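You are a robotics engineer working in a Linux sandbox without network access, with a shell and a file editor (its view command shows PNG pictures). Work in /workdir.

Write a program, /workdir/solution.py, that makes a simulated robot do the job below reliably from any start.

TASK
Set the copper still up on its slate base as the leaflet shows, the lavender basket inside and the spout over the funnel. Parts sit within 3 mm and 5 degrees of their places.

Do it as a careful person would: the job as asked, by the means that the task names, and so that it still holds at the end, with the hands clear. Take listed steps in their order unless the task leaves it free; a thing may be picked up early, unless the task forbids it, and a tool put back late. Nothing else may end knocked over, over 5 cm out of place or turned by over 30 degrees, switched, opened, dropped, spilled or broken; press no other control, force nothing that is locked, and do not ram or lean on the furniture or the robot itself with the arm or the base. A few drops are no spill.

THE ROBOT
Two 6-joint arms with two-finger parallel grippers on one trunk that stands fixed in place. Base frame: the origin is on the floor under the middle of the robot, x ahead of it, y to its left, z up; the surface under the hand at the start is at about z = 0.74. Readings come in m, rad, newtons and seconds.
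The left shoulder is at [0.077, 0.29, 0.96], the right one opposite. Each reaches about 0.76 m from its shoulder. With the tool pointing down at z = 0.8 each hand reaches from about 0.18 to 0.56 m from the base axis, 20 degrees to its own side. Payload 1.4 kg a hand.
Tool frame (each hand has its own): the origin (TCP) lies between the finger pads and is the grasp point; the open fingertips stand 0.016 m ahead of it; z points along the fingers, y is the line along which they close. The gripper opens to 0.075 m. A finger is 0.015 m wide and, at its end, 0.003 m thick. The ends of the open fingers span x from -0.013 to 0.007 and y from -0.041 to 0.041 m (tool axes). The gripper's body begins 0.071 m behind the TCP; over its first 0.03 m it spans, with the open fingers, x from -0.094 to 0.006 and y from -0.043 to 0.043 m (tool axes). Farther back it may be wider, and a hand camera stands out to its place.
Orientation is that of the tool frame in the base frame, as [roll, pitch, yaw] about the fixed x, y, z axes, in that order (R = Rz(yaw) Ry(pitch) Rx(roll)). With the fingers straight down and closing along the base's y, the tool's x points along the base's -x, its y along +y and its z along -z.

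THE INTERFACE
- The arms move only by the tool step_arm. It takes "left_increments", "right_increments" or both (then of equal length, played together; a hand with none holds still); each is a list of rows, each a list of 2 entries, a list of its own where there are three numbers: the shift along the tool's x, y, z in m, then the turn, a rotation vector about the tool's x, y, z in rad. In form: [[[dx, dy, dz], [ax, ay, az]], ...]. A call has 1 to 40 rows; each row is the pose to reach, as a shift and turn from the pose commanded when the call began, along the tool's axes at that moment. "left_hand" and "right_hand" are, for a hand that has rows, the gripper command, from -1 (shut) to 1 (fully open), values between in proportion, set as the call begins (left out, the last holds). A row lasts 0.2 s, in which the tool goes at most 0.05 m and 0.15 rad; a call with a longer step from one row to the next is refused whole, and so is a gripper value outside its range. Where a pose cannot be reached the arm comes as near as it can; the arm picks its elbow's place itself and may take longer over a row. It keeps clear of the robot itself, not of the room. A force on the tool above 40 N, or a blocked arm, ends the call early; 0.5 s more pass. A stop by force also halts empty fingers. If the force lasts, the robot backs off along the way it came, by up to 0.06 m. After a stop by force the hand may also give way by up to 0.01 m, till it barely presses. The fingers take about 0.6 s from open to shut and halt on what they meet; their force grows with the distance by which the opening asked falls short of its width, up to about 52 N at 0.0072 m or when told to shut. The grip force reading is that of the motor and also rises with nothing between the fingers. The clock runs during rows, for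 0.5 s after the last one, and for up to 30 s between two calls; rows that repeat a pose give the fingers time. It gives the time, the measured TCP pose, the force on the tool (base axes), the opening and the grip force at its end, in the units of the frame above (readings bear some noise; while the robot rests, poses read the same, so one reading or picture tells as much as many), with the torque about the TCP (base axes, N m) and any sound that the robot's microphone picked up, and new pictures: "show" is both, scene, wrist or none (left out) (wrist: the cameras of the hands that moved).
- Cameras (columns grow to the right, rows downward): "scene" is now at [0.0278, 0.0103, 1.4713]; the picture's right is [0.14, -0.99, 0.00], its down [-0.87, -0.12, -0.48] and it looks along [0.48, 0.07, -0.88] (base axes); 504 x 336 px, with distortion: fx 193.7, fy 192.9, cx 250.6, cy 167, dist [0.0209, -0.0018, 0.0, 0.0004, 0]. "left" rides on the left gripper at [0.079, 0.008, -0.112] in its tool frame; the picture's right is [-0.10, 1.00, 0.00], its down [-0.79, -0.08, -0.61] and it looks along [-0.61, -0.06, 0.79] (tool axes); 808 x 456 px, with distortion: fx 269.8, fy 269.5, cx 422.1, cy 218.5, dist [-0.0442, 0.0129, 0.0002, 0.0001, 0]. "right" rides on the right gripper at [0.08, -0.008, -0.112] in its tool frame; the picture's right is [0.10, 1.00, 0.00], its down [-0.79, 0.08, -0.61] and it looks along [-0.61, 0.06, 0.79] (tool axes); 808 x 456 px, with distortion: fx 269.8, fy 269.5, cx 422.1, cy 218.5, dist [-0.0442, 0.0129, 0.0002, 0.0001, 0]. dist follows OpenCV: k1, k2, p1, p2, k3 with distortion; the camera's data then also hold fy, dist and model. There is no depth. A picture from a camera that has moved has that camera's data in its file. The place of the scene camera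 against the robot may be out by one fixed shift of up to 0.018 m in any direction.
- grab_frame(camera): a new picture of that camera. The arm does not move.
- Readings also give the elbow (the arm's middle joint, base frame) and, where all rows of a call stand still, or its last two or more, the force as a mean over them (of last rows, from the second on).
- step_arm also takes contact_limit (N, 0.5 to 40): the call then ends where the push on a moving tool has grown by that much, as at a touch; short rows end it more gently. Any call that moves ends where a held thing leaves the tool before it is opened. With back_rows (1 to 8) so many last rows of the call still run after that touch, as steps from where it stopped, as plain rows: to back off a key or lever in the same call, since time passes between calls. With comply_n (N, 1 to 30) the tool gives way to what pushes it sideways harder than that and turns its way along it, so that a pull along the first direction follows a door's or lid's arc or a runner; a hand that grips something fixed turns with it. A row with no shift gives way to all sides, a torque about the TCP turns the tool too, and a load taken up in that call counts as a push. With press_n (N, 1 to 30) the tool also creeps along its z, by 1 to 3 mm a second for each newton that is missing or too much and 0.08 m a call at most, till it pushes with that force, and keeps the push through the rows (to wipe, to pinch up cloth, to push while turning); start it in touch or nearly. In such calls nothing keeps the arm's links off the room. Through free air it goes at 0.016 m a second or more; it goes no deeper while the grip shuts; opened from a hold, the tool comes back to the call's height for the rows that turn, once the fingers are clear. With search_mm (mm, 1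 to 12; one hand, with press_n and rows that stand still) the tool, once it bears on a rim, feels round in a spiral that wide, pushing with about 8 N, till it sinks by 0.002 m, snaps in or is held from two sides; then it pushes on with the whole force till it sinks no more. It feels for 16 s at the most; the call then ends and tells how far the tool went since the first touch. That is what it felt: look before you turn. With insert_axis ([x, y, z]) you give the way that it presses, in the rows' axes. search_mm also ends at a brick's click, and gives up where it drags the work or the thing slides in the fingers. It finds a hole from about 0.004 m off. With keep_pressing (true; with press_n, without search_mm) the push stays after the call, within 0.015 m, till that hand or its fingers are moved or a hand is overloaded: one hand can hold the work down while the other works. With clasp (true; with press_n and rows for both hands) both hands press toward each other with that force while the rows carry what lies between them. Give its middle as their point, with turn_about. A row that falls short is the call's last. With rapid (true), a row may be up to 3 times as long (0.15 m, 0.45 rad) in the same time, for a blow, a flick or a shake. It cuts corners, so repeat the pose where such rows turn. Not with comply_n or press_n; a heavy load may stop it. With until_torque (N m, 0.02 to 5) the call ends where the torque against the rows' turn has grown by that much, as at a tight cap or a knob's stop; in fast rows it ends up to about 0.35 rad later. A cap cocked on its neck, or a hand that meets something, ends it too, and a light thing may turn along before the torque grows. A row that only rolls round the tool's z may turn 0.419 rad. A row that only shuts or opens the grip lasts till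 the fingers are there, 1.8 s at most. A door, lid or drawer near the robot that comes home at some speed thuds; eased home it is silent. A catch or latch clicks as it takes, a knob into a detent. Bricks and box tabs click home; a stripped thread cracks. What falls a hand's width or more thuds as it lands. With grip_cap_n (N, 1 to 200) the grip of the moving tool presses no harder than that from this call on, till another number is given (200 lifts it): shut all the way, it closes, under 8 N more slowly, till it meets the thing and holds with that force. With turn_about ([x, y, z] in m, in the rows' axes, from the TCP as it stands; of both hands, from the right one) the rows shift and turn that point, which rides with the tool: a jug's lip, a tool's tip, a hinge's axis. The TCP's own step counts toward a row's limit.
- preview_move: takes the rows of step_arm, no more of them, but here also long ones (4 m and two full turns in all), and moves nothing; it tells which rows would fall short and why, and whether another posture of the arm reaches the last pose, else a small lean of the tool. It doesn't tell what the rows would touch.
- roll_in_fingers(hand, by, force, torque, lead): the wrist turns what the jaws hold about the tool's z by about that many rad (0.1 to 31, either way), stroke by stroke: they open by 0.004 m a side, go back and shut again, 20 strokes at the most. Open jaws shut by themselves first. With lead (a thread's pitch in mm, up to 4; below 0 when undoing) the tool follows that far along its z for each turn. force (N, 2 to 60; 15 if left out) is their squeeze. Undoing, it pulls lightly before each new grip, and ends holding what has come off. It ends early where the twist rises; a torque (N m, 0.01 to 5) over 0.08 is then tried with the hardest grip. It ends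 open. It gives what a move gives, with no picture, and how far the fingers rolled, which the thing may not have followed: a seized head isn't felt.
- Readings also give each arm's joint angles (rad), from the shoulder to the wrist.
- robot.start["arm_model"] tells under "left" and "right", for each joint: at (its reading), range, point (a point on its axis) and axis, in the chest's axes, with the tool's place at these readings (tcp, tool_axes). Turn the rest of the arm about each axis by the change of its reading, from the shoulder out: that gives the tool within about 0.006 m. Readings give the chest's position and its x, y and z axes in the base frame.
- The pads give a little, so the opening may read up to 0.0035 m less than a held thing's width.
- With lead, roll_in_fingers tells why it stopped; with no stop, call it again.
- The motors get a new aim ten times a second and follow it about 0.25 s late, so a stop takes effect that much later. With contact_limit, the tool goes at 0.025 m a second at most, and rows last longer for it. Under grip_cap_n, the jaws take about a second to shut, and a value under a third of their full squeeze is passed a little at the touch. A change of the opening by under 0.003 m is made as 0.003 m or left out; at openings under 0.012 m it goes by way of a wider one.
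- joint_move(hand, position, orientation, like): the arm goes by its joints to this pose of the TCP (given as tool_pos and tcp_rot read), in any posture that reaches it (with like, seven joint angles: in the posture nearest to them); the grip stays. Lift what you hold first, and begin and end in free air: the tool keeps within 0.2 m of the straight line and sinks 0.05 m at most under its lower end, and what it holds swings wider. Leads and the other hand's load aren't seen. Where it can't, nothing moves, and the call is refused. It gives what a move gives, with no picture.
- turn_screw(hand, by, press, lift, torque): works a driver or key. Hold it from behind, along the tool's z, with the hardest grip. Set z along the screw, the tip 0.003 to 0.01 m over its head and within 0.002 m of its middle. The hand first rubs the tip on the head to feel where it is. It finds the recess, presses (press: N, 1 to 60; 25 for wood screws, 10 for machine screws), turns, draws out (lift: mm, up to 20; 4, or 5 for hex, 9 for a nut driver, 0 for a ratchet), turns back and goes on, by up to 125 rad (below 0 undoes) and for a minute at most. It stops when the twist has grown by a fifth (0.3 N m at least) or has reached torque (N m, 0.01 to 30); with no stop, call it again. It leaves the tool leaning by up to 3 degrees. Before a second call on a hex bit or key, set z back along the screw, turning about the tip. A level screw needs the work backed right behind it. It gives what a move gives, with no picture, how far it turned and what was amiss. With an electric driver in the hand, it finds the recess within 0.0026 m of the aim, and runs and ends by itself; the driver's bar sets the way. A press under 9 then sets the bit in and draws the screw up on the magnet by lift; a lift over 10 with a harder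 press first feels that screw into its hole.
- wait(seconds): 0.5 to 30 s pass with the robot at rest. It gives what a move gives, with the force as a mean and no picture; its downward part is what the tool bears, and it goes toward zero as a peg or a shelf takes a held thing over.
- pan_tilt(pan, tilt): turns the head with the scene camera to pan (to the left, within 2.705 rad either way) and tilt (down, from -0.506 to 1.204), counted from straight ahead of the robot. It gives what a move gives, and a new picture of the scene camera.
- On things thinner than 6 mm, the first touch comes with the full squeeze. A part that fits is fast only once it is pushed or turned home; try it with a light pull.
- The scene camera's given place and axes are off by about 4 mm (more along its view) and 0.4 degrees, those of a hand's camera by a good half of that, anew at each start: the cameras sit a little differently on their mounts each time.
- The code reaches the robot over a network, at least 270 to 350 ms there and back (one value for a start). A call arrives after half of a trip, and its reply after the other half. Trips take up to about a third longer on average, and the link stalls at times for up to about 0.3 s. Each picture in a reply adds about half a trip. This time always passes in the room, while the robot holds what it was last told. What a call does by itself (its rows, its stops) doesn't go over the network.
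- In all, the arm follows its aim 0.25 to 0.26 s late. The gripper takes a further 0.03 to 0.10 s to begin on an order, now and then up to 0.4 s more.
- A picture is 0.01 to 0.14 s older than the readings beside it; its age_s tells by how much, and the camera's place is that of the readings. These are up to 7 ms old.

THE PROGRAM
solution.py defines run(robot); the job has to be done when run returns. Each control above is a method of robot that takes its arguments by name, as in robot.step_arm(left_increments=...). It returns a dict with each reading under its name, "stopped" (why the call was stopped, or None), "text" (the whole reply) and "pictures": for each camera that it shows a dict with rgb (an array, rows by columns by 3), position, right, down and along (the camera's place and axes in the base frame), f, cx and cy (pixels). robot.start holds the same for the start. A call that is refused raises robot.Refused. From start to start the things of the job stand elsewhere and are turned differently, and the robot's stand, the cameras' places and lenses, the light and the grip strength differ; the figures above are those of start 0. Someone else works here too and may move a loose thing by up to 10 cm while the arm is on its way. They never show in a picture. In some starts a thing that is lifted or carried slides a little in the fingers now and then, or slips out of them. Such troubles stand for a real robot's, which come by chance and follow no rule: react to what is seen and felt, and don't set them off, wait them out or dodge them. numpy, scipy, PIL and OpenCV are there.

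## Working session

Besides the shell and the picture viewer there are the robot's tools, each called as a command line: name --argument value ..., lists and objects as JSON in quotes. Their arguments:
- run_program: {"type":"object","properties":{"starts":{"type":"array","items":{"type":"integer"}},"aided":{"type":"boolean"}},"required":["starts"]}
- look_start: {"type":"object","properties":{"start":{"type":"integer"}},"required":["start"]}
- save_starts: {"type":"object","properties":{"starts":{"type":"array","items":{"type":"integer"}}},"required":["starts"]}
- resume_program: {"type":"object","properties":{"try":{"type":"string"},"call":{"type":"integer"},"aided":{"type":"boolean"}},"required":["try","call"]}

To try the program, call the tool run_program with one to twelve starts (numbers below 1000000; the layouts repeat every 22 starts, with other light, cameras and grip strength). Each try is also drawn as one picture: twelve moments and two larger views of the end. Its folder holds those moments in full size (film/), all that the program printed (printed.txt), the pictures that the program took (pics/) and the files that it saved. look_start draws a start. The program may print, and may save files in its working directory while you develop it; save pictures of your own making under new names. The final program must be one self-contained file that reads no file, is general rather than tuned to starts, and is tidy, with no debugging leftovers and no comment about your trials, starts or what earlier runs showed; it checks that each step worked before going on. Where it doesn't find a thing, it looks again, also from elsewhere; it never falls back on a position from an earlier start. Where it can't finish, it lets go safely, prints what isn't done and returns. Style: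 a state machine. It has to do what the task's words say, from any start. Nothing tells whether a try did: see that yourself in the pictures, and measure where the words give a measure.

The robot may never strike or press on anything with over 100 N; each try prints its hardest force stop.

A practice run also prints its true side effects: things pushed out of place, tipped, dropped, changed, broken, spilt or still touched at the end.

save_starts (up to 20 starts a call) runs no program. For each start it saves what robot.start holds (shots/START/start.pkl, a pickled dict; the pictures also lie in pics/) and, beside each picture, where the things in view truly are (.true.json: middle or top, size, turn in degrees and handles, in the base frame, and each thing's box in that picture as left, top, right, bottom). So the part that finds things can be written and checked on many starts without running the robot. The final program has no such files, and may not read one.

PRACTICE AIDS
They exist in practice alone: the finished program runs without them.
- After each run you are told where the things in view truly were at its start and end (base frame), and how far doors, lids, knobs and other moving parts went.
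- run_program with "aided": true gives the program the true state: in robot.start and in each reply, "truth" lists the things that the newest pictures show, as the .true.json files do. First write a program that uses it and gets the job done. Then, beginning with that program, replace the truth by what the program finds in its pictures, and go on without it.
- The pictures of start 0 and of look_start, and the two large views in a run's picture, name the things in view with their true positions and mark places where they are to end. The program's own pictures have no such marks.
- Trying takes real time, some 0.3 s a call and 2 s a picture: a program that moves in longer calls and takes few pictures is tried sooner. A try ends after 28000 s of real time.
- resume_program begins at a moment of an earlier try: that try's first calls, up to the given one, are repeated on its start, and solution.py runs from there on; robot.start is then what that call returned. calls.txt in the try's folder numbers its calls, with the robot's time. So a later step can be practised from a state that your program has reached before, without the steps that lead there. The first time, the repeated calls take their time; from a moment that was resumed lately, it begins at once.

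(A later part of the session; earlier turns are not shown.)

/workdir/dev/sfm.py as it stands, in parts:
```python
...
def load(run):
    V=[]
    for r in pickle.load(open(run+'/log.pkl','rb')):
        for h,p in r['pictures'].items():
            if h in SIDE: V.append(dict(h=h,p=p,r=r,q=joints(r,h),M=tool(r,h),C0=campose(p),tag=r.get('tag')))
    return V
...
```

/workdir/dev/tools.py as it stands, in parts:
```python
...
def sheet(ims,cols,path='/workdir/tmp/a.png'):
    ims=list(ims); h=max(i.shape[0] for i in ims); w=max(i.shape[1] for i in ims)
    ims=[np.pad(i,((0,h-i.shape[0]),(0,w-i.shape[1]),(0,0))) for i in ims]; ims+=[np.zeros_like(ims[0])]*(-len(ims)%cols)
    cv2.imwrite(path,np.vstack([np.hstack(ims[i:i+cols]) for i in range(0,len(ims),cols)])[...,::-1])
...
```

```bash
cd /workdir && cat src/20_mesh.py src/30_shapes.py
```

```text
# ---------------------------------------------------------------- meshes

def lathe(*profile, sides=48, at=np.eye(4)):
    """A turned solid. Rows are r, z in mm, anticlockwise, and the stuff from there on."""
    rz = np.array([row[:2] for row in profile], float) * MM
    a = np.arange(sides) * 2 * np.pi / sides
    grid = np.stack([rz[:, :1] * np.cos(a), rz[:, :1] * np.sin(a), rz[:, 1:] + 0 * a], -1)
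    stuffs = []
    for row in profile[:-1]:
        stuffs.append(row[2] if len(row) > 2 else stuffs[-1])
    return apply(at, grid), stuffs


def loft(rings, stuff, at=np.eye(4)):
    """A solid through rings of points (mm), closed at both ends."""
    rings = np.array(rings, float) * MM
    ends = [np.broadcast_to(ring.mean(0), (1,) + ring.shape) for ring in (rings[0], rings[-1])]
    return apply(at, np.concatenate([ends[0], rings, ends[1]])), [stuff] * (len(rings) + 1)


def box(low, high, stuff, at=np.eye(4)):
    corners = ((low[0], low[1]), (high[0], low[1]), (high[0], high[1]), (low[0], high[1]))
    return loft([[(x, y, z) for x, y in corners] for z in (low[2], high[2])], stuff, at)


def bent_tube(start, corner, end, bend, radius, stuff, sides=20):
    """A tube in the x-z plane with one rounded corner; all in mm."""
    start, corner, end = (np.array([x, 0, z], float) for x, z in (start, corner, end))
    a, b = corner + bend * unit(start - corner), corner + bend * unit(end - corner)
    t = np.linspace(0, 1, 5)[:, None]
    path = np.vstack([start, (1 - t) ** 2 * a + 2 * t * (1 - t) * corner + t * t * b, end])
    step = unit(np.diff(path, axis=0))
    across = np.cross(Y, unit(np.vstack([step[:1], step[:-1] + step[1:], step[-1:]])))
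    angle = np.arange(sides)[:, None] * 2 * np.pi / sides
    return loft(path[:, None] + radius * (across[:, None] * np.cos(angle) + Y * np.sin(angle)), stuff)


class Mesh:
    """Quads and their edges: gives the outline seen from a point, and what a ray meets."""

    def __init__(self, *pieces):
        quads, edges, faces, stuffs = [], [], [], []
        for grid, bands in pieces:
            rows, sides = grid.shape[:2]
            beside = np.roll(grid, -1, 1)
            ids = len(stuffs) + np.arange((rows - 1) * sides).reshape(rows - 1, sides)
            quads.append(np.stack([grid[:-1], beside[:-1], beside[1:], grid[1:]], 2))
            stuffs += [stuff for stuff in bands for _ in range(sides)]
            edges += [np.stack([grid[1:-1], beside[1:-1]], 2), np.stack([grid[:-1], grid[1:]], 2)]
            faces += [np.stack([ids[:-1], ids[1:]], -1), np.stack([np.roll(ids, 1, 1), ids], -1)]
            if np.allclose(grid[0], grid[-1]):
                edges.append(np.stack([grid[0], beside[0]], 1))
                faces.append(np.stack([ids[-1], ids[0]], -1))
        self.quads = np.concatenate([a.reshape(-1, 4, 3) for a in quads])
        self.edges = np.concatenate([a.reshape(-1, 2, 3) for a in edges])
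        self.faces = np.concatenate([a.reshape(-1, 2) for a in faces])
        self.stuff = np.array(stuffs)
        cross = np.cross(self.quads[:, 2] - self.quads[:, 0], self.quads[:, 3] - self.quads[:, 1])
        self.area, self.normal = np.linalg.norm(cross, axis=1) / 2, unit(cross * 1e6)
        self.middle = self.quads.mean(1)
        a, b = self.faces.T
        self.crease = ((self.normal[a] * self.normal[b]).sum(1) < 0.6) | (self.stuff[a] != self.stuff[b])
        self.crease &= (self.stuff[a] != "inside") | (self.stuff[b] != "inside")
        self.corners = np.unique(self.quads.reshape(-1, 3).round(5), axis=0)
        self.centre = (self.corners.min(0) + self.corners.max(0)) / 2
        self.radius = np.linalg.norm(self.corners - self.centre, axis=1).max()

    def cast(self, eye, points):
        """For rays from eye through points: share of the way at which a face is met, and that face."""
        share, face = np.full(len(points), np.inf), np.zeros(len(points), int)
        way, to_centre = points - eye, self.centre - eye
        near = np.flatnonzero(to_centre @ to_centre - (unit(way) @ to_centre) ** 2 < self.radius ** 2)
        if not len(near):
            return share, face
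        height = ((self.middle - eye) * self.normal).sum(1)
        front = np.flatnonzero(height < 0)
        quads = self.quads[front] - eye
        sides = np.cross(quads, np.roll(quads, -1, 1)).astype(np.float32)
        rays = way[near].astype(np.float32)
        within = rays @ sides[:, 0].T <= 0
        for k in (1, 2, 3):
            within &= rays @ sides[:, k].T <= 0
        i, j = np.nonzero(within)
        i, j = near[i], front[j]
        t = height[j] / np.minimum((way[i] * self.normal[j]).sum(1), -1e-12)
        order = np.argsort(-t)
        share[i[order]], face[i[order]] = t[order], j[order]
        return share, face

    def outline(self, eye, spacing):
        """Visible points on rims and creases, a given angle apart: points, outward normals,
        whether each is a rim, and the face that it bounds."""
        a, b = (((eye - self.middle) * self.normal).sum(1) > 0)[self.faces.T]
        chosen = np.flatnonzero((a != b) | (a & self.crease))
        ends = self.edges[chosen]
        ray = ends.mean(1) - eye
        distance = np.linalg.norm(ray, axis=1)
        normal = np.cross(ends[:, 1] - ends[:, 0], ray) / distance[:, None] ** 2
        span = np.linalg.norm(normal, axis=1)
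        run = np.cumsum(span)
        at = np.arange(spacing / 2, run[-1], spacing)
        k = np.searchsorted(run, at)
        points = ends[k, 1] + ((run[k] - at) / span[k])[:, None] * (ends[k, 0] - ends[k, 1])
        edge, normal = chosen[k], unit(normal[k])
        face = np.where(a[edge], self.faces[edge, 0], self.faces[edge, 1])
        normal *= np.where(((points - self.middle[face]) * normal).sum(1) < 0, -1, 1)[:, None]
        seen = self.cast(eye, points + 0.2 * MM * normal)[0] > 1 - 1.2 * MM / distance[k]
        return points[seen], normal[seen], (a != b)[edge[seen]], face[seen]


# ---------------------------------------------------------------- shapes (mm)

FINGER_SECTIONS = (
    (-60, (6.1, 1.1), (8.8, 21.7), (-88.3, 25.7), -79.8), (-50, (5.6, 1.4), (9, 20.1), (-72.8, 23.7), -61.1),
    (-40, (5.4, 1.6), (8.7, 16.5), (-56.3, 18.8), -44.5), (-30, (5.4, 1.3), (8.7, 12.3), (-43.7, 14.9), -36.5),
    (-20, (5.6, 0.8), (8.5, 8.3), (-34.7, 10.5), -30.2), (-10, (5.8, 0.3), (8, 5.6), (-26.1, 6.9), -24.2),
    (0, (6.1, 0.1), (7.9, 4.1), (-17.3, 5.1), -17.7), (8, (6.1, -0.1), (7.7, 2.8), (-9.6, 3.7), -10.9),
    (14.8, (5.8, -0.1), (6.8, 2.1), (-3.4, 2.5), -4.5))
FINGERS = {side: Mesh(loft([[(x, side * y, z) for x, y in (a, b, c, (d, 0))][::side]
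                            for z, a, b, c, d in FINGER_SECTIONS], "iron")) for side in (1, -1)}
PALM = Mesh(box((-94, -44, -100), (10, 44, -60), "iron"))


def fingers_at(gap):
    return [(mesh, shift(y=side * gap / 2)) for side, mesh in FINGERS.items()]


def stand(radius, height):
    inner = radius - 4.1
    legs = [box((inner + 0.8, -8, 12), (radius - 0.7, 8, height - 12.5), "iron", pose(rot_z(k * 90 * DEG)))
            for k in range(4)]
    return Mesh(lathe((inner, 0, "iron"), (radius, 0), (radius, 12.5), (inner, 12.5), (inner, 0)),
                lathe((inner, height - 13, "iron"), (radius, height - 13), (radius, height), (inner + 1.1, height),
                      (inner, height - 1.5), (inner, height - 13)), *legs)


def ring(x, inner, outer):
    return lathe((inner, 16, "brass"), (outer, 16), (outer - 1.3, 25), (inner + 1, 25), (inner, 16), at=shift(x * MM))


def drilled(x):
    return lathe((0, 19, "hole"), (7, 19), (7, 20.1), (0, 20.1), sides=16, at=shift(x * MM))


WIDE_RING, MIDDLE_RING, SMALL_RING = -92.6, 47.5, 119.8
PEG = ((0, -13, "brass"), (3, -13), (5, -9), (5, 0), (10.3, 0), (10.3, 5))
MESHES = {
    "base": Mesh(box((-157.3, -64.8, 0), (157.3, 64.8, 16), "slate"),
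                 ring(WIDE_RING, 27.1, 44.3), ring(MIDDLE_RING, 25.9, 34.3), ring(SMALL_RING, 24, 28.5)),
    "burner": Mesh(lathe((0, 0, "brass"), (24, 0), (24.9, 1.3), (24.9, 21.5), (20.5, 27.4), (7, 30.1), (7, 38),
                         (3.1, 38, "white"), (3.1, 44), (0, 44))),
    "wide stand": stand(50.2, 60),
    "boiler": Mesh(lathe((0, 0, "copper"), (44, 0), (44, 7.5), (50.9, 7.5), (53.7, 15.6), (55, 29.4), (52.3, 43),
                         (44.5, 54.5), (34.6, 60), (34.6, 62), (28.8, 62), (28.8, 77), (25.6, 77, "inside"),
                         (25.6, 20), (0, 20))),
    "basket": Mesh(lathe((0, 0, "steel"), (22.5, 0), (23.7, 2), (23.7, 33.7), (28, 33.7), (28, 35.8),
                         (23.4, 35.8, "lavender"), (3.9, 40, "brass"), (3.9, 44.7), (6.9, 44.7), (6.9, 56.5),
                         (5, 59), (0, 59))),
    "dome": Mesh(lathe((0, 40, "inside"), (31, 30), (31, 0, "copper"), (34, 0), (34, 16.7), (39.5, 23), (41.9, 32.6),
                       (39.2, 42.6), (27.9, 53), (11.5, 63.3), (11.5, 83), (8.6, 83, "inside"), (6.7, 77), (6.7, 60),
                       (0, 60))),
    "flask": Mesh(lathe((0, 0, "glass"), (22, 0), (22, 8.6, "navy"), (22, 25.4, "glass"), (22, 30.7), (11.5, 43.2),
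                        (11.5, 55), (7.9, 55, "inside"), (7.9, 35), (0, 35))),
    "funnel": Mesh(lathe((3.7, 0, "white"), (5, 0), (6, 13), (20.1, 25.2), (20.1, 30.8, "navy"), (20.3, 34),
                         (18.3, 34, "white"), (18.3, 25.2), (3.7, 14.9, "inside"), (3.7, 0))),
    "tall stand": stand(40.2, 90),
    "pot": Mesh(lathe((0, 0, "copper"), (34, 0), (34, 7.5), (41, 7.5), (41, 65.8), (37.8, 65.8, "inside"),
                      (37.8, 15), (0, 15)),
                lathe((0, 50, "brass"), (11.5, 50), (11.5, 90), (8.6, 90, "inside"), (6.7, 84), (6.7, 70), (0, 70)),
                bent_tube((40, 23.5), (72.3, 18.5), (72.3, 6), 5, 3, "brass", 12)),
    "pipe": Mesh(lathe(*PEG, (9.4, 5), (9.4, 40), (6.3, 40, "inside"), (4.7, 36), (4.7, 20), (0, 20), sides=32),
                 bent_tube((7, 25), (140, 5.9), (140, -23), 13, 6, "copper"),
                 lathe(*PEG, (0, 5), sides=32, at=shift(140 * MM, 0, -25 * MM))),
    "thermometer": Mesh(lathe((0, 0, "steel"), (1.5, 0), (3.4, 4), (3.4, 14, "cork"), (9.2, 14), (9.2, 26),
                              (5.9, 26, "white"), (5.9, 59), (3.8, 62), (0, 62), sides=24)),
    "block": Mesh(box((-162.5, -24, 0), (162.5, 24, 20), "oak"), box((-157.5, -20, 20), (-117.5, 20, 45), "oak"),
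                  drilled(2.5), drilled(62.5), drilled(132.5)),
    "leaflet": Mesh(loft([[(x, -94, 0), (x, -91, 0), (x, 50, 265), (x, 47, 265)] for x in (-210, 210)], "paper")),
    "feeder": Mesh(box((-59.6, -51, 0), (59.6, 58, 74), "iron")),
}
```

```bash
cd /workdir && cat src/40_vision.py dev/tools.py dev/base.py
```

```text
# ---------------------------------------------------------------- pictures and the fit of outlines

def camera_pose(picture):
    u, _, v = np.linalg.svd(np.column_stack([picture["right"], picture["down"], picture["along"]]))
    return pose(u @ v, picture["position"])


def tool_pose(reply, hand):
    R = Rotation.from_euler("xyz", reply[hand + "_tcp_rot"]).as_matrix()
    return pose(R, reply[hand + "_tool_pos"])


def sample(image, uv, method=cv2.INTER_LINEAR):
    """The image's values at pixel places (..., 2)."""
    flat = np.asarray(uv, np.float32).reshape(-1, 2)
    padded = np.vstack([flat, np.zeros((-len(flat) % 1024 + 1024, 2), np.float32)]).reshape(-1, 1024, 2)
    values = cv2.remap(image, padded, None, method, borderMode=cv2.BORDER_REPLICATE)
    return values.reshape((-1,) + image.shape[2:])[:len(flat)].reshape(uv.shape[:-1] + image.shape[2:])


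class View:
    """One picture of a hand camera, with the arm's state when it was taken."""

    def __init__(self, calibration, picture, gap):
        self.calibration, self.hand, self.gap = calibration, calibration.hand, gap
        self.rgb = picture["rgb"]
        self.focal = np.array([picture["f"], picture.get("fy", picture["f"])])
        self.middle = np.array([picture["cx"], picture["cy"]])
        self.distortion = picture.get("dist", np.zeros(5))
        self.q = solve_joints(self.hand, camera_pose(picture) @ inverse(MOUNT[self.hand]))[0]
        self.play = np.zeros(6)
        r, g, b = self.rgb.astype(np.float32).transpose(2, 0, 1)
        self.planes = np.dstack([(r + g + b) / 3, 1.2 * (r - g), 1.2 * (g - b)])
        self.update()
        self.clear = self.clear_of_gripper()

    def update(self):
        self.frames = self.calibration.frames(self.q, self.play)
        self.tool = self.frames[-1]
        self.camera = self.tool @ self.calibration.mount()
        self.eye = self.camera[:3, 3]

    def project(self, points):
        """Pixel places of points of the room, and whether they fall into the picture."""
        local = (points - self.eye) @ self.camera[:3, :3]
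        xy = np.clip(local[..., :2] / np.maximum(local[..., 2:], 1e-3), -2.2, 2.2)
        k1, k2, p1, p2, k3 = self.distortion
        x, y = xy[..., 0], xy[..., 1]
        r2 = x * x + y * y
        radial = 1 + r2 * (k1 + r2 * (k2 + r2 * k3))
        u = (x * radial + 2 * p1 * x * y + p2 * (r2 + 2 * x * x)) * self.focal[0] + self.middle[0]
        v = (y * radial + p1 * (r2 + 2 * y * y) + 2 * p2 * x * y) * self.focal[1] + self.middle[1]
        rows, columns = self.rgb.shape[:2]
        inside = (local[..., 2] > 0.02) & (u > 3) & (u < columns - 4) & (v > 3) & (v < rows - 4)
        return np.stack([u, v], -1), inside

    def clear_of_gripper(self):
        """A mask of the pixels that the hand's own body and fingers leave free."""
        mask = np.ones(self.rgb.shape[:2], np.uint8)
        for mesh, M in [(PALM, np.eye(4))] + fingers_at(self.gap):
            for quad in self.project(apply(self.tool @ M, mesh.quads))[0]:
                cv2.fillConvexPoly(mask, quad.round().astype(np.int32), 0)
        return cv2.erode(mask, np.ones((7, 7), np.uint8))

    def sees(self, points):
        uv, inside = self.project(points)
        return uv, inside & (sample(self.clear, uv, cv2.INTER_NEAREST) > 0)

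    def edges_across(self, uv, normal, reach):
        """The strongest edges on short lines across an outline: their offsets (px) and contrasts."""
        steps = np.arange(-reach - 1, reach + 1.25, 0.5)
        tangent = normal[:, ::-1] * (1, -1)
        lines = uv[:, None] + steps[:, None] * normal[:, None]
        profile = sum(sample(self.planes, lines + k * tangent[:, None], cv2.INTER_CUBIC) for k in (-1, 0, 1)) / 3
        slope = np.linalg.norm(profile[:, 3:] - profile[:, :-3], axis=2)
        a, b, c = slope[:, :-2], slope[:, 1:-1], slope[:, 2:]
        peak = (b > a) & (b >= c)
        offset = steps[1:-4] + 0.75 + peak * 0.25 * (a - c) / np.minimum(a - 2 * b + c, -1e-6)
        contrast = peak * b / ((profile[:, 4:-1, 0] + profile[:, 1:-4, 0]) / 2 + 30)
        best = np.argsort(-contrast, axis=1)[:, :4]
        return np.take_along_axis(offset, best, 1), np.take_along_axis(contrast, best, 1)


class Outline:
    """What a view should show of a mesh at a pose."""

    def __init__(self, view, mesh, M, others=(), spacing=3.0, masked=True):
        points, normal, rim, face = mesh.outline(apply(inverse(M), view.eye), spacing / view.focal[0])
        points, normal = apply(M, points), normal @ M[:3, :3].T
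        self.whole = len(points)
        uv, seen = view.sees(points) if masked else view.project(points)
        for other, at in others:
            back = inverse(at)
            ahead = points[seen] + 2 * MM * unit(view.eye - points[seen])
            seen[seen] = other.cast(apply(back, view.eye), apply(back, ahead))[0] > 1
        self.points, self.uv, self.rim, self.stuff = points[seen], uv[seen], rim[seen], mesh.stuff[face[seen]]
        normal = normal[seen]
        along = unit(np.cross(self.points - view.eye, normal))
        self.normal = unit(view.project(self.points + 1e-4 * along)[0] - self.uv)[:, ::-1] * (1, -1)
        gain = ((view.project(self.points + 1e-4 * normal)[0] - self.uv) * self.normal).sum(1) / 1e-4
        self.normal *= np.sign(gain)[:, None]
        pull = normal * np.abs(gain)[:, None]
        self.wrench = np.hstack([pull, np.cross(self.points, pull)])

    def __len__(self):
        return len(self.uv)

    def only(self, chosen):
        for field in ("points", "uv", "rim", "stuff", "normal", "wrench"):
            setattr(self, field, getattr(self, field)[chosen])
        return self

    def match(self, view, reach):
        """For each point, the offset of the likeliest edge and a weight for it."""
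        offset, contrast = view.edges_across(self.uv, self.normal, reach)
        merit = np.clip(contrast - 0.04, 0, 0.25) ** 1.5 * np.exp(-0.5 * (2.5 * offset / reach) ** 2)
        best = merit.argmax(1)[:, None]
        offset, merit = np.take_along_axis(offset, best, 1)[:, 0], np.take_along_axis(merit, best, 1)[:, 0]
        return offset, merit / (merit + 0.008) / (1 + (3 * offset / reach) ** 2) * np.where(self.rim, 1, 0.6)


def finger_outlines(view):
    fingers = [(mesh, view.tool @ M) for mesh, M in fingers_at(view.gap)]
    outlines = [Outline(view, *finger, [other], masked=False) for finger, other in zip(fingers, fingers[::-1])]
    return [o.only(o.rim & (apply(inverse(view.tool), o.points)[:, 2] > -44 * MM)) for o in outlines]


def twists_about(point, R=np.eye(3)):
    """Columns: shifts along, and turns about, the axes R set at a point."""
    return np.block([[R, np.cross(point, R.T).T], [np.zeros((3, 3)), R]])


class Thing:
    """A thing's pose is in the room's frame, or in the tool frame of the hand that holds it."""

    def __init__(self, name, mesh, slot):
        self.name, self.mesh, self.slot = name, mesh, slice(slot, slot + 6)
        self.pose, self.holder = None, None

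    def centre(self):
        return apply(self.pose, self.mesh.centre)


class World:
    """All that is estimated, with one covariance: both arms' calibrations and the things' poses."""

    EDGE_NOISE = 0.5
    FREE_POINTS = 30

    def __init__(self):
        size = len(Calibration.SPREAD)
        self.arms = {hand: Calibration(hand) for hand in HANDS}
        self.arm_slot = {hand: slice(k * size, (k + 1) * size) for k, hand in enumerate(HANDS)}
        self.things = {name: Thing(name, mesh, 2 * size + 6 * k) for k, (name, mesh) in enumerate(MESHES.items())}
        self.covariance = np.diag(np.r_[Calibration.SPREAD, Calibration.SPREAD, np.ones(6 * len(MESHES))] ** 2)
        seats = np.r_[16:22, size + 16:size + 22]
        self.covariance[np.ix_(seats, seats)] += np.tile(np.diag(Calibration.TRUNK_SPREAD ** 2), (2, 2))
        self.tools = {}

    def put(self, name, M, spread, holder=None):
        """Sets a thing's pose afresh. The spread is of shifts and turns about the mesh's origin."""
        thing = self.things[name]
        thing.pose, thing.holder = M.copy(), holder
        self.covariance[thing.slot, :] = self.covariance[:, thing.slot] = 0
        spread = np.asarray(spread)
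        self.covariance[thing.slot, thing.slot] = np.diag(spread ** 2) if spread.ndim == 1 else spread

    def loosen(self, name, spread):
        slot = self.things[name].slot
        self.covariance[slot, slot] += np.diag(np.square(spread))

    def in_room(self, thing, view=None):
        if thing.holder is None:
            return thing.pose
        return (view.tool if view is not None and view.hand == thing.holder else self.tools[thing.holder]) @ thing.pose

    def outline(self, view, name, M=None, spacing=3.0):
        thing = self.things[name]
        others = [(t.mesh, self.in_room(t, view)) for t in self.things.values()
                  if t is not thing and t.pose is not None]
        return Outline(view, thing.mesh, self.in_room(thing, view) if M is None else M, others, spacing)

    def snapshot(self):
        return ({hand: arm.values.copy() for hand, arm in self.arms.items()}, self.covariance.copy(),
                {name: (None if t.pose is None else t.pose.copy(), t.holder) for name, t in self.things.items()})

    def restore(self, snapshot, views=()):
        values, covariance, poses = snapshot
        self.covariance = covariance.copy()
        for hand in HANDS:
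            self.arms[hand].values = values[hand].copy()
        for name, (M, holder) in poses.items():
            self.things[name].pose, self.things[name].holder = None if M is None else M.copy(), holder
        for view in views:
            view.play[:] = 0
            view.update()

    def motions(self, view, play_slot, size):
        """How the tool and the camera of a view move with each unknown."""
        slot, twists = self.arm_slot[view.hand].start, joint_twists(view.frames)
        tool = np.zeros((6, size))
        tool[:, slot:slot + 6] = tool[:, play_slot] = twists
        tool[:, slot + 6:slot + 10] = (twists * gravity_torques(view.frames))[:, 1:5]
        tool[:, slot + 16:slot + 22] = twists_about(Calibration.CHEST)
        camera = tool.copy()
        camera[:, slot + 10:slot + 16] = twists_about(view.eye, view.tool[:3, :3])
        return tool, camera

    def fit(self, views, names, reaches=(4, 3, 2, 1.5), fingers=False, keep=True):
        """Moves all estimates so that the named things' outlines lie on edges in the views."""
        count = len(self.covariance)
        size = count + 6 * len(views)
        prior = np.zeros((size, size))
        prior[:count, :count] = np.linalg.inv(self.covariance)
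        prior[count:, count:] = np.diag(np.tile(Calibration.PLAY ** -2, len(views)))
        moved = np.r_[np.zeros(count), np.concatenate([view.play for view in views])]
        for reach in reaches:
            normal, pull = prior.copy(), -prior @ moved
            for k, view in enumerate(views):
                view.update()
                tool, camera = self.motions(view, slice(count + 6 * k, count + 6 * k + 6), size)
                seen = [self.relative_motion(view, name, tool, camera, reach) for name in names]
                if fingers:
                    seen += [(outline, tool - camera) for outline in finger_outlines(view)]
                for outline, motion in filter(None, seen):
                    if len(outline) < 8:
                        continue
                    offset, weight = outline.match(view, reach)
                    weight *= min(1, self.FREE_POINTS / (weight.sum() + 1e-9)) / max(self.EDGE_NOISE, reach / 6) ** 2
                    weighted = outline.wrench.T * weight
                    normal += motion.T @ (weighted @ outline.wrench) @ motion
                    pull += motion.T @ (weighted @ offset)
            step = np.linalg.solve(normal, pull)
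            moved += step
            self.advance(step, views)
        if keep:
            self.covariance = np.linalg.inv(normal)[:count, :count]

    def relative_motion(self, view, name, tool, camera, reach):
        """A thing's outline in a view, and how it moves against the camera with each unknown."""
        thing = self.things[name]
        if thing.pose is None or thing.holder not in (None, view.hand):
            return None
        M = self.in_room(thing, view)
        if not view.project(apply(M, thing.mesh.corners[::7]))[1].any():
            return None
        if thing.holder is None:
            motion = -camera
            motion[:, thing.slot] = twists_about(M[:3, 3])
        else:
            motion = tool - camera
            motion[:, thing.slot] = twists_about(M[:3, 3], view.tool[:3, :3])
        return self.outline(view, name, M, max(2.5, reach)), motion

    def advance(self, step, views):
        for hand in HANDS:
            self.arms[hand].values += step[self.arm_slot[hand]]
        for thing in self.things.values():
            if thing.pose is not None:
                thing.pose = pose(turn(step[thing.slot][3:]) @ thing.pose[:3, :3], thing.pose[:3, 3] + step[thing.slot][:3])
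        for view, change in zip(views, step[len(self.covariance):].reshape(-1, 6)):
            view.play += change
            view.update()

    def support(self, views, name, M=None):
        """The share of a thing's visible rim that lies on an edge, and how many rim points are visible."""
        good = total = 0
        for view in views:
            outline = self.outline(view, name, M)
            if len(outline):
                offset, contrast = view.edges_across(outline.uv, outline.normal, 2)
                good += (((np.abs(offset) < 1.0) & (contrast > 0.07)).any(1) & outline.rim).sum()
                total += outline.rim.sum()
        return good / max(total, 1), total


import sys; sys.path.insert(0,'/workdir/dev')
from sol import *
import pickle, json, time, glob, os
np.set_printoptions(precision=2,suppress=True,linewidth=190)
def virt(view,tgt,half=0.06,n=400):
    z=np.array(tgt)-view.eye; d=np.linalg.norm(z); z/=d; x=unit(np.cross(z,Z)); y=np.cross(z,x)
    f=n/2/half*d; R=np.c_[x,y,z]
    u,w=np.meshgrid(np.arange(n)-n/2+.5,np.arange(n)-n/2+.5)
    uv=view.project(view.eye+np.stack([u/f,w/f,np.ones_like(u)],-1)@R.T)[0].astype(np.float32)
    im=cv2.remap(view.rgb,uv,None,cv2.INTER_CUBIC)
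    def proj(P):
        Q=(P-view.eye)@R; return Q[:,:2]/Q[:,2:]*f+n/2-.5
    return im,proj
def crop(view,items,tgt,half=.06,n=400,gam=.75,dots=True,spacing=2.):
    im,proj=virt(view,tgt,half,n); im=np.ascontiguousarray(((im/255.)**gam*255).astype(np.uint8))
    for k,(mesh,M) in enumerate(items if dots else []):
        o=Outline(view,mesh,M,[b for j,b in enumerate(items) if j!=k],spacing,masked=False)
        for (a,b),s in zip(proj(o.points),o.rim):
            if abs(a)<5000 and abs(b)<5000: cv2.circle(im,(int(a*16),int(b*16)),13,(0,255,0) if s else (0,160,255),-1,cv2.LINE_AA,4)
    return im
def overlay(view,world,k=1,gam=.8):
    im=cv2.resize(((view.rgb/255.)**gam*255).astype(np.uint8),None,fx=k,fy=k,interpolation=cv2.INTER_CUBIC)
    os_=[world.outline(view,n) for n,t in world.things.items() if t.pose is not None and (t.holder is None or t.holder==view.hand or t.holder in world.tools)]+finger_outlines(view)
    for o in os_:
        for (a,b),s in zip((o.uv+.5)*k-.5,o.rim): cv2.circle(im,(int(a*16),int(b*16)),11,(0,255,0) if s else (0,160,255),-1,cv2.LINE_AA,4)
    return im
def sheet(ims,cols,path='/workdir/tmp/a.png'):
    ims=list(ims); h=max(i.shape[0] for i in ims); w=max(i.shape[1] for i in ims)
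    ims=[np.pad(i,((0,h-i.shape[0]),(0,w-i.shape[1]),(0,0))) for i in ims]; ims+=[np.zeros_like(ims[0])]*(-len(ims)%cols)
    cv2.imwrite(path,np.vstack([np.hstack(ims[i:i+cols]) for i in range(0,len(ims),cols)])[...,::-1])
def up(x,y,yaw=0,z=.74): return pose(rot_z(yaw*DEG),(x,y,z))
def cal(w,sd=False):
    for h,a in w.arms.items():
        v=a.values; s=np.sqrt(np.diag(w.covariance)[w.arm_slot[h]]); k=np.r_[[1/DEG]*10,[1000]*3,[1/DEG]*3,[1000]*3,[1/DEG]*3]
        print(h[0],*[(v*k)[a:b] for a,b in((0,6),(6,10),(10,13),(13,16),(16,19),(19,22))])
        if sd: print('   sd',s*k)
import numpy as np, cv2, pickle, json, time
from scipy.spatial.transform import Rotation as Rot
np.set_printoptions(precision=4,suppress=True,linewidth=170)
SIDE={'left':-1,'right':1}
def rx(a): c,s=np.cos(a),np.sin(a); return np.array([[1,0,0],[0,c,-s],[0,s,c]])
def ry(a): c,s=np.cos(a),np.sin(a); return np.array([[c,0,s],[0,1,0],[-s,0,c]])
def rz(a): c,s=np.cos(a),np.sin(a); return np.array([[c,-s,0],[s,c,0],[0,0,1]])
def rv(v): return cv2.Rodrigues(np.asarray(v,float))[0]
def vr(R): return Rot.from_matrix(R).as_rotvec()
def T(R=None,p=(0,0,0)):
    M=np.eye(4); M[:3,3]=p
    if R is not None: M[:3,:3]=R
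    return M
def inv(M): return T(M[:3,:3].T,-M[:3,:3].T@M[:3,3])
def app(M,P): return np.asarray(P)@M[:3,:3].T+M[:3,3]
DOWN=np.diag([-1.,1,-1]); D=np.pi/180
def orient(yaw=0,pitch=0,roll=0): return rz(yaw*D)@ry(-pitch*D)@DOWN@rz(roll*D)
LO=np.array([-2.58,-1.536,0.035,-1.536,-1.536,-2.059]); HI=np.array([2.58,2.059,3.054,1.536,1.536,2.059])
def joints(r,h):
    q=r[h+'_joint angles']; s=SIDE[h]
    return np.array([s*q[0],q[1],q[3],q[4],s*(q[5]-np.pi/2),s*q[6]])
def frames(q,h):
    F=[T(rz(q[0]),(0.06,-0.3*SIDE[h],0.96))]
    F.append(F[-1]@T(ry(q[1]),(0.02,0,0)))
    F.append(F[-1]@T(ry(q[2]),(0,0,0.264)))
    F.append(F[-1]@T(ry(q[3]),(-0.06,0,0.245)))
    F.append(F[-1]@T(rx(q[4]),(0,0,0.074)))
    F.append(F[-1]@T(rz(q[5])))
    F.append(F[-1]@T(None,(0.044,0,0.1663)))
    return F
def fk(q,h): return frames(q,h)[-1]
L2=np.hypot(.06,.245); A2=np.arctan2(.06,.245)
def ik(M,h,margin=0.03):
    W=app(M,(-0.044,0,-0.1663))-(0.06,-0.3*SIDE[h],0.96)
    a=np.arctan2(W[1],W[0]); R=rz(-a)@M[:3,:3]
    b=np.arcsin(-R[1,2]); phi=np.arctan2(R[0,2],R[2,2])%(2*np.pi); c=np.arctan2(R[1,0],R[1,1])
    x=np.hypot(W[0],W[1])-0.02-0.074*np.sin(phi); z=W[2]-0.074*np.cos(phi)
    k=(x*x+z*z-.264**2-L2**2)/(2*.264*L2)
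    if abs(k)>0.995: return None
    e=np.arccos(k); q2=np.arctan2(x,z)-np.arctan2(L2*np.sin(e),.264+L2*k); q3=e+A2
    q=np.array([a,q2,q3,phi-q2-q3,b,c])
    return q if (q>LO+margin).all() and (q<HI-margin).all() else None
def tool(r,h): return T(Rot.from_euler('xyz',r[h+'_tcp_rot']).as_matrix(),r[h+'_tool_pos'])
def campose(p):
    R=np.c_[p['right'],p['down'],p['along']]; U,_,V=np.linalg.svd(R); return T(U@V,p['position'])
def Kof(p): return np.array([[p['f'],0,p['cx']],[0,p['fy'],p['cy']],[0,0,1.]])
def project(p,C,P):
    Q=app(inv(C),P); x=Q[...,0]/Q[...,2]; y=Q[...,1]/Q[...,2]; k1,k2,p1,p2,k3=p['dist']; r=x*x+y*y; g=1+r*(k1+r*(k2+r*k3))
    return np.stack([p['f']*(x*g+2*p1*x*y+p2*(r+2*x*x))+p['cx'],p['fy']*(y*g+p1*(r+2*y*y)+2*p2*x*y)+p['cy']],-1)
def rays(p,uv):
    u=cv2.undistortPointsIter(np.asarray(uv,float).reshape(-1,1,2),Kof(p),np.array(p['dist'],float),None,None,(3,30,1e-9)).reshape(-1,2)
    return np.c_[u,np.ones(len(u))]
class Mover:
    def __init__(s,robot):
        s.robot=robot; s.r=robot.start; s.cmd={h:tool(s.r,h) for h in SIDE}; s.log=[]
    def rows(s,h,poses,**kw):
        for i in range(0,len(poses),40):
            I=inv(s.cmd[h]); ch=poses[i:i+40]
            rows=[[(I@M)[:3,3].tolist(),vr((I@M)[:3,:3]).tolist()] for M in ch]
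            s.r=s.robot.step_arm(**{h+'_increments':rows},**kw); s.cmd[h]=ch[-1]
            if s.r['stopped']:
                print('stopped',s.r['stopped']); s.cmd[h]=tool(s.r,h); break
        return s.r
    def jpath(s,h,M0,M1,v=0.04,w=0.12):
        q0=ik(M0,h,-1); q1=ik(M1,h,0)
        n=1
        while True:
            P=[fk(q0+(q1-q0)*i/n,h) for i in range(n+1)]
            if all(np.linalg.norm(a[:3,3]-b[:3,3])<v and np.linalg.norm(vr(a[:3,:3].T@b[:3,:3]))<w for a,b in zip(P,P[1:])): return P[1:]
            n+=1
    def lpath(s,M0,M1,v=0.04,w=0.12):
        d=M1[:3,3]-M0[:3,3]; a=vr(M0[:3,:3].T@M1[:3,:3]); n=int(max(np.linalg.norm(d)/v,np.linalg.norm(a)/w))+1
        return [T(M0[:3,:3]@rv(a*i/n),M0[:3,3]+d*i/n) for i in range(1,n+1)]
    def go(s,h,*Ms,hold=2,**kw):
        P=[]; c=s.cmd[h]
        for M in Ms: P+=s.jpath(h,c,M); c=M
        return s.rows(h,P+[c]*hold,**kw)
    def line(s,h,M,v=0.02,hold=1,**kw): return s.rows(h,s.lpath(s.cmd[h],M,v)+[M]*hold,**kw)
    def err(s,h):
        M=tool(s.r,h); c=s.cmd[h]; return np.r_[(M[:3,3]-c[:3,3])*1000,vr(M[:3,:3]@c[:3,:3].T)/D]
    def snap(s,cam,tag=''):
        g=s.robot.grab_frame(camera=cam); r=dict(s.r); r.update({k:v for k,v in g.items() if k!='text'}); r['tag']=tag; r['cmd']=dict(s.cmd); s.log.append(r); return r
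    def save(s): pickle.dump(s.log,open('log.pkl','wb'))
```

```bash
cd /workdir && ls runs runs/008_start0 shots/0 shots/0/pics start0/pics && cat > tmp/v.py <<'E'
from tools import *
S=pickle.load(open('runs/008_start0/survey.pkl','rb'))
ims=[cv2.resize(s['r']['pictures'][s['h']]['rgb'],None,fx=.5,fy=.5,interpolation=cv2.INTER_AREA) for s in S]
sheet(ims,4)
print(S[0]['r']['truth'][:2])
print(S[0]['r'].keys())
E
./py tmp/v.py; cat py build.py
```

```text
runs:
002_start1
004_start3
005_start3
006_start3
007_start13
007_start4
008_start0
008_start11
008_start15
008_start17
008_start19
008_start2
008_start21
008_start31
008_start6
008_start8

runs/008_start0:
calls.txt
film
film.png
pics
printed.txt
solution.py
survey.pkl

shots/0:
pics
start.pkl

shots/0/pics:
000_left.json
000_left.png
000_left.true.json
000_right.json
000_right.png
000_right.true.json
000_scene.json
000_scene.png
000_scene.true.json

start0/pics:
000_left.json
000_left.png
000_right.json
000_right.png
000_scene.json
000_scene.png
[{'name': 'slate still base', 'centre': [0.45, 0.047, 0.753], 'size': [0.315, 0.13, 0.026], 'yaw': 171.0, 'tilt': 0, 'foot_top_z': [0.74, 0.766]}, {'name': 'spirit burner', 'centre': [0.36, 0.202, 0.762], 'size': [0.05, 0.05, 0.044], 'yaw': 77.0, 'tilt': 0, 'foot_top_z': [0.74, 0.784]}]
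dict_keys(['stopped', 'text', 'time_s', 'left_tool_pos', 'left_tcp_rot', 'left_force', 'left_mean force', 'left_ft_torque', 'left_finger_gap', 'left_grip_force', 'left_joint angles', 'left_elbow', 'right_tool_pos', 'right_tcp_rot', 'right_force', 'right_mean force', 'right_ft_torque', 'right_finger_gap', 'right_grip_force', 'right_joint angles', 'right_elbow', "left joints allow a turn about the tool's z of", 'chest position', 'chest axes', 'head pan, tilt', 'truth', 'pictures'])
#!/bin/bash
export PYTHONPATH=/workdir/dev:$PYTHONPATH
export OMP_NUM_THREADS=1 OPENBLAS_NUM_THREADS=1
cd /workdir; exec python "$@"
import glob,sys
out=sys.argv[1] if len(sys.argv)>1 else 'dev/sol.py'
parts=[open(f).read().strip('\n') for f in sorted(glob.glob('/workdir/src/*.py'))]
open(out,'w').write('\n\n\n'.join(parts)+'\n')
```

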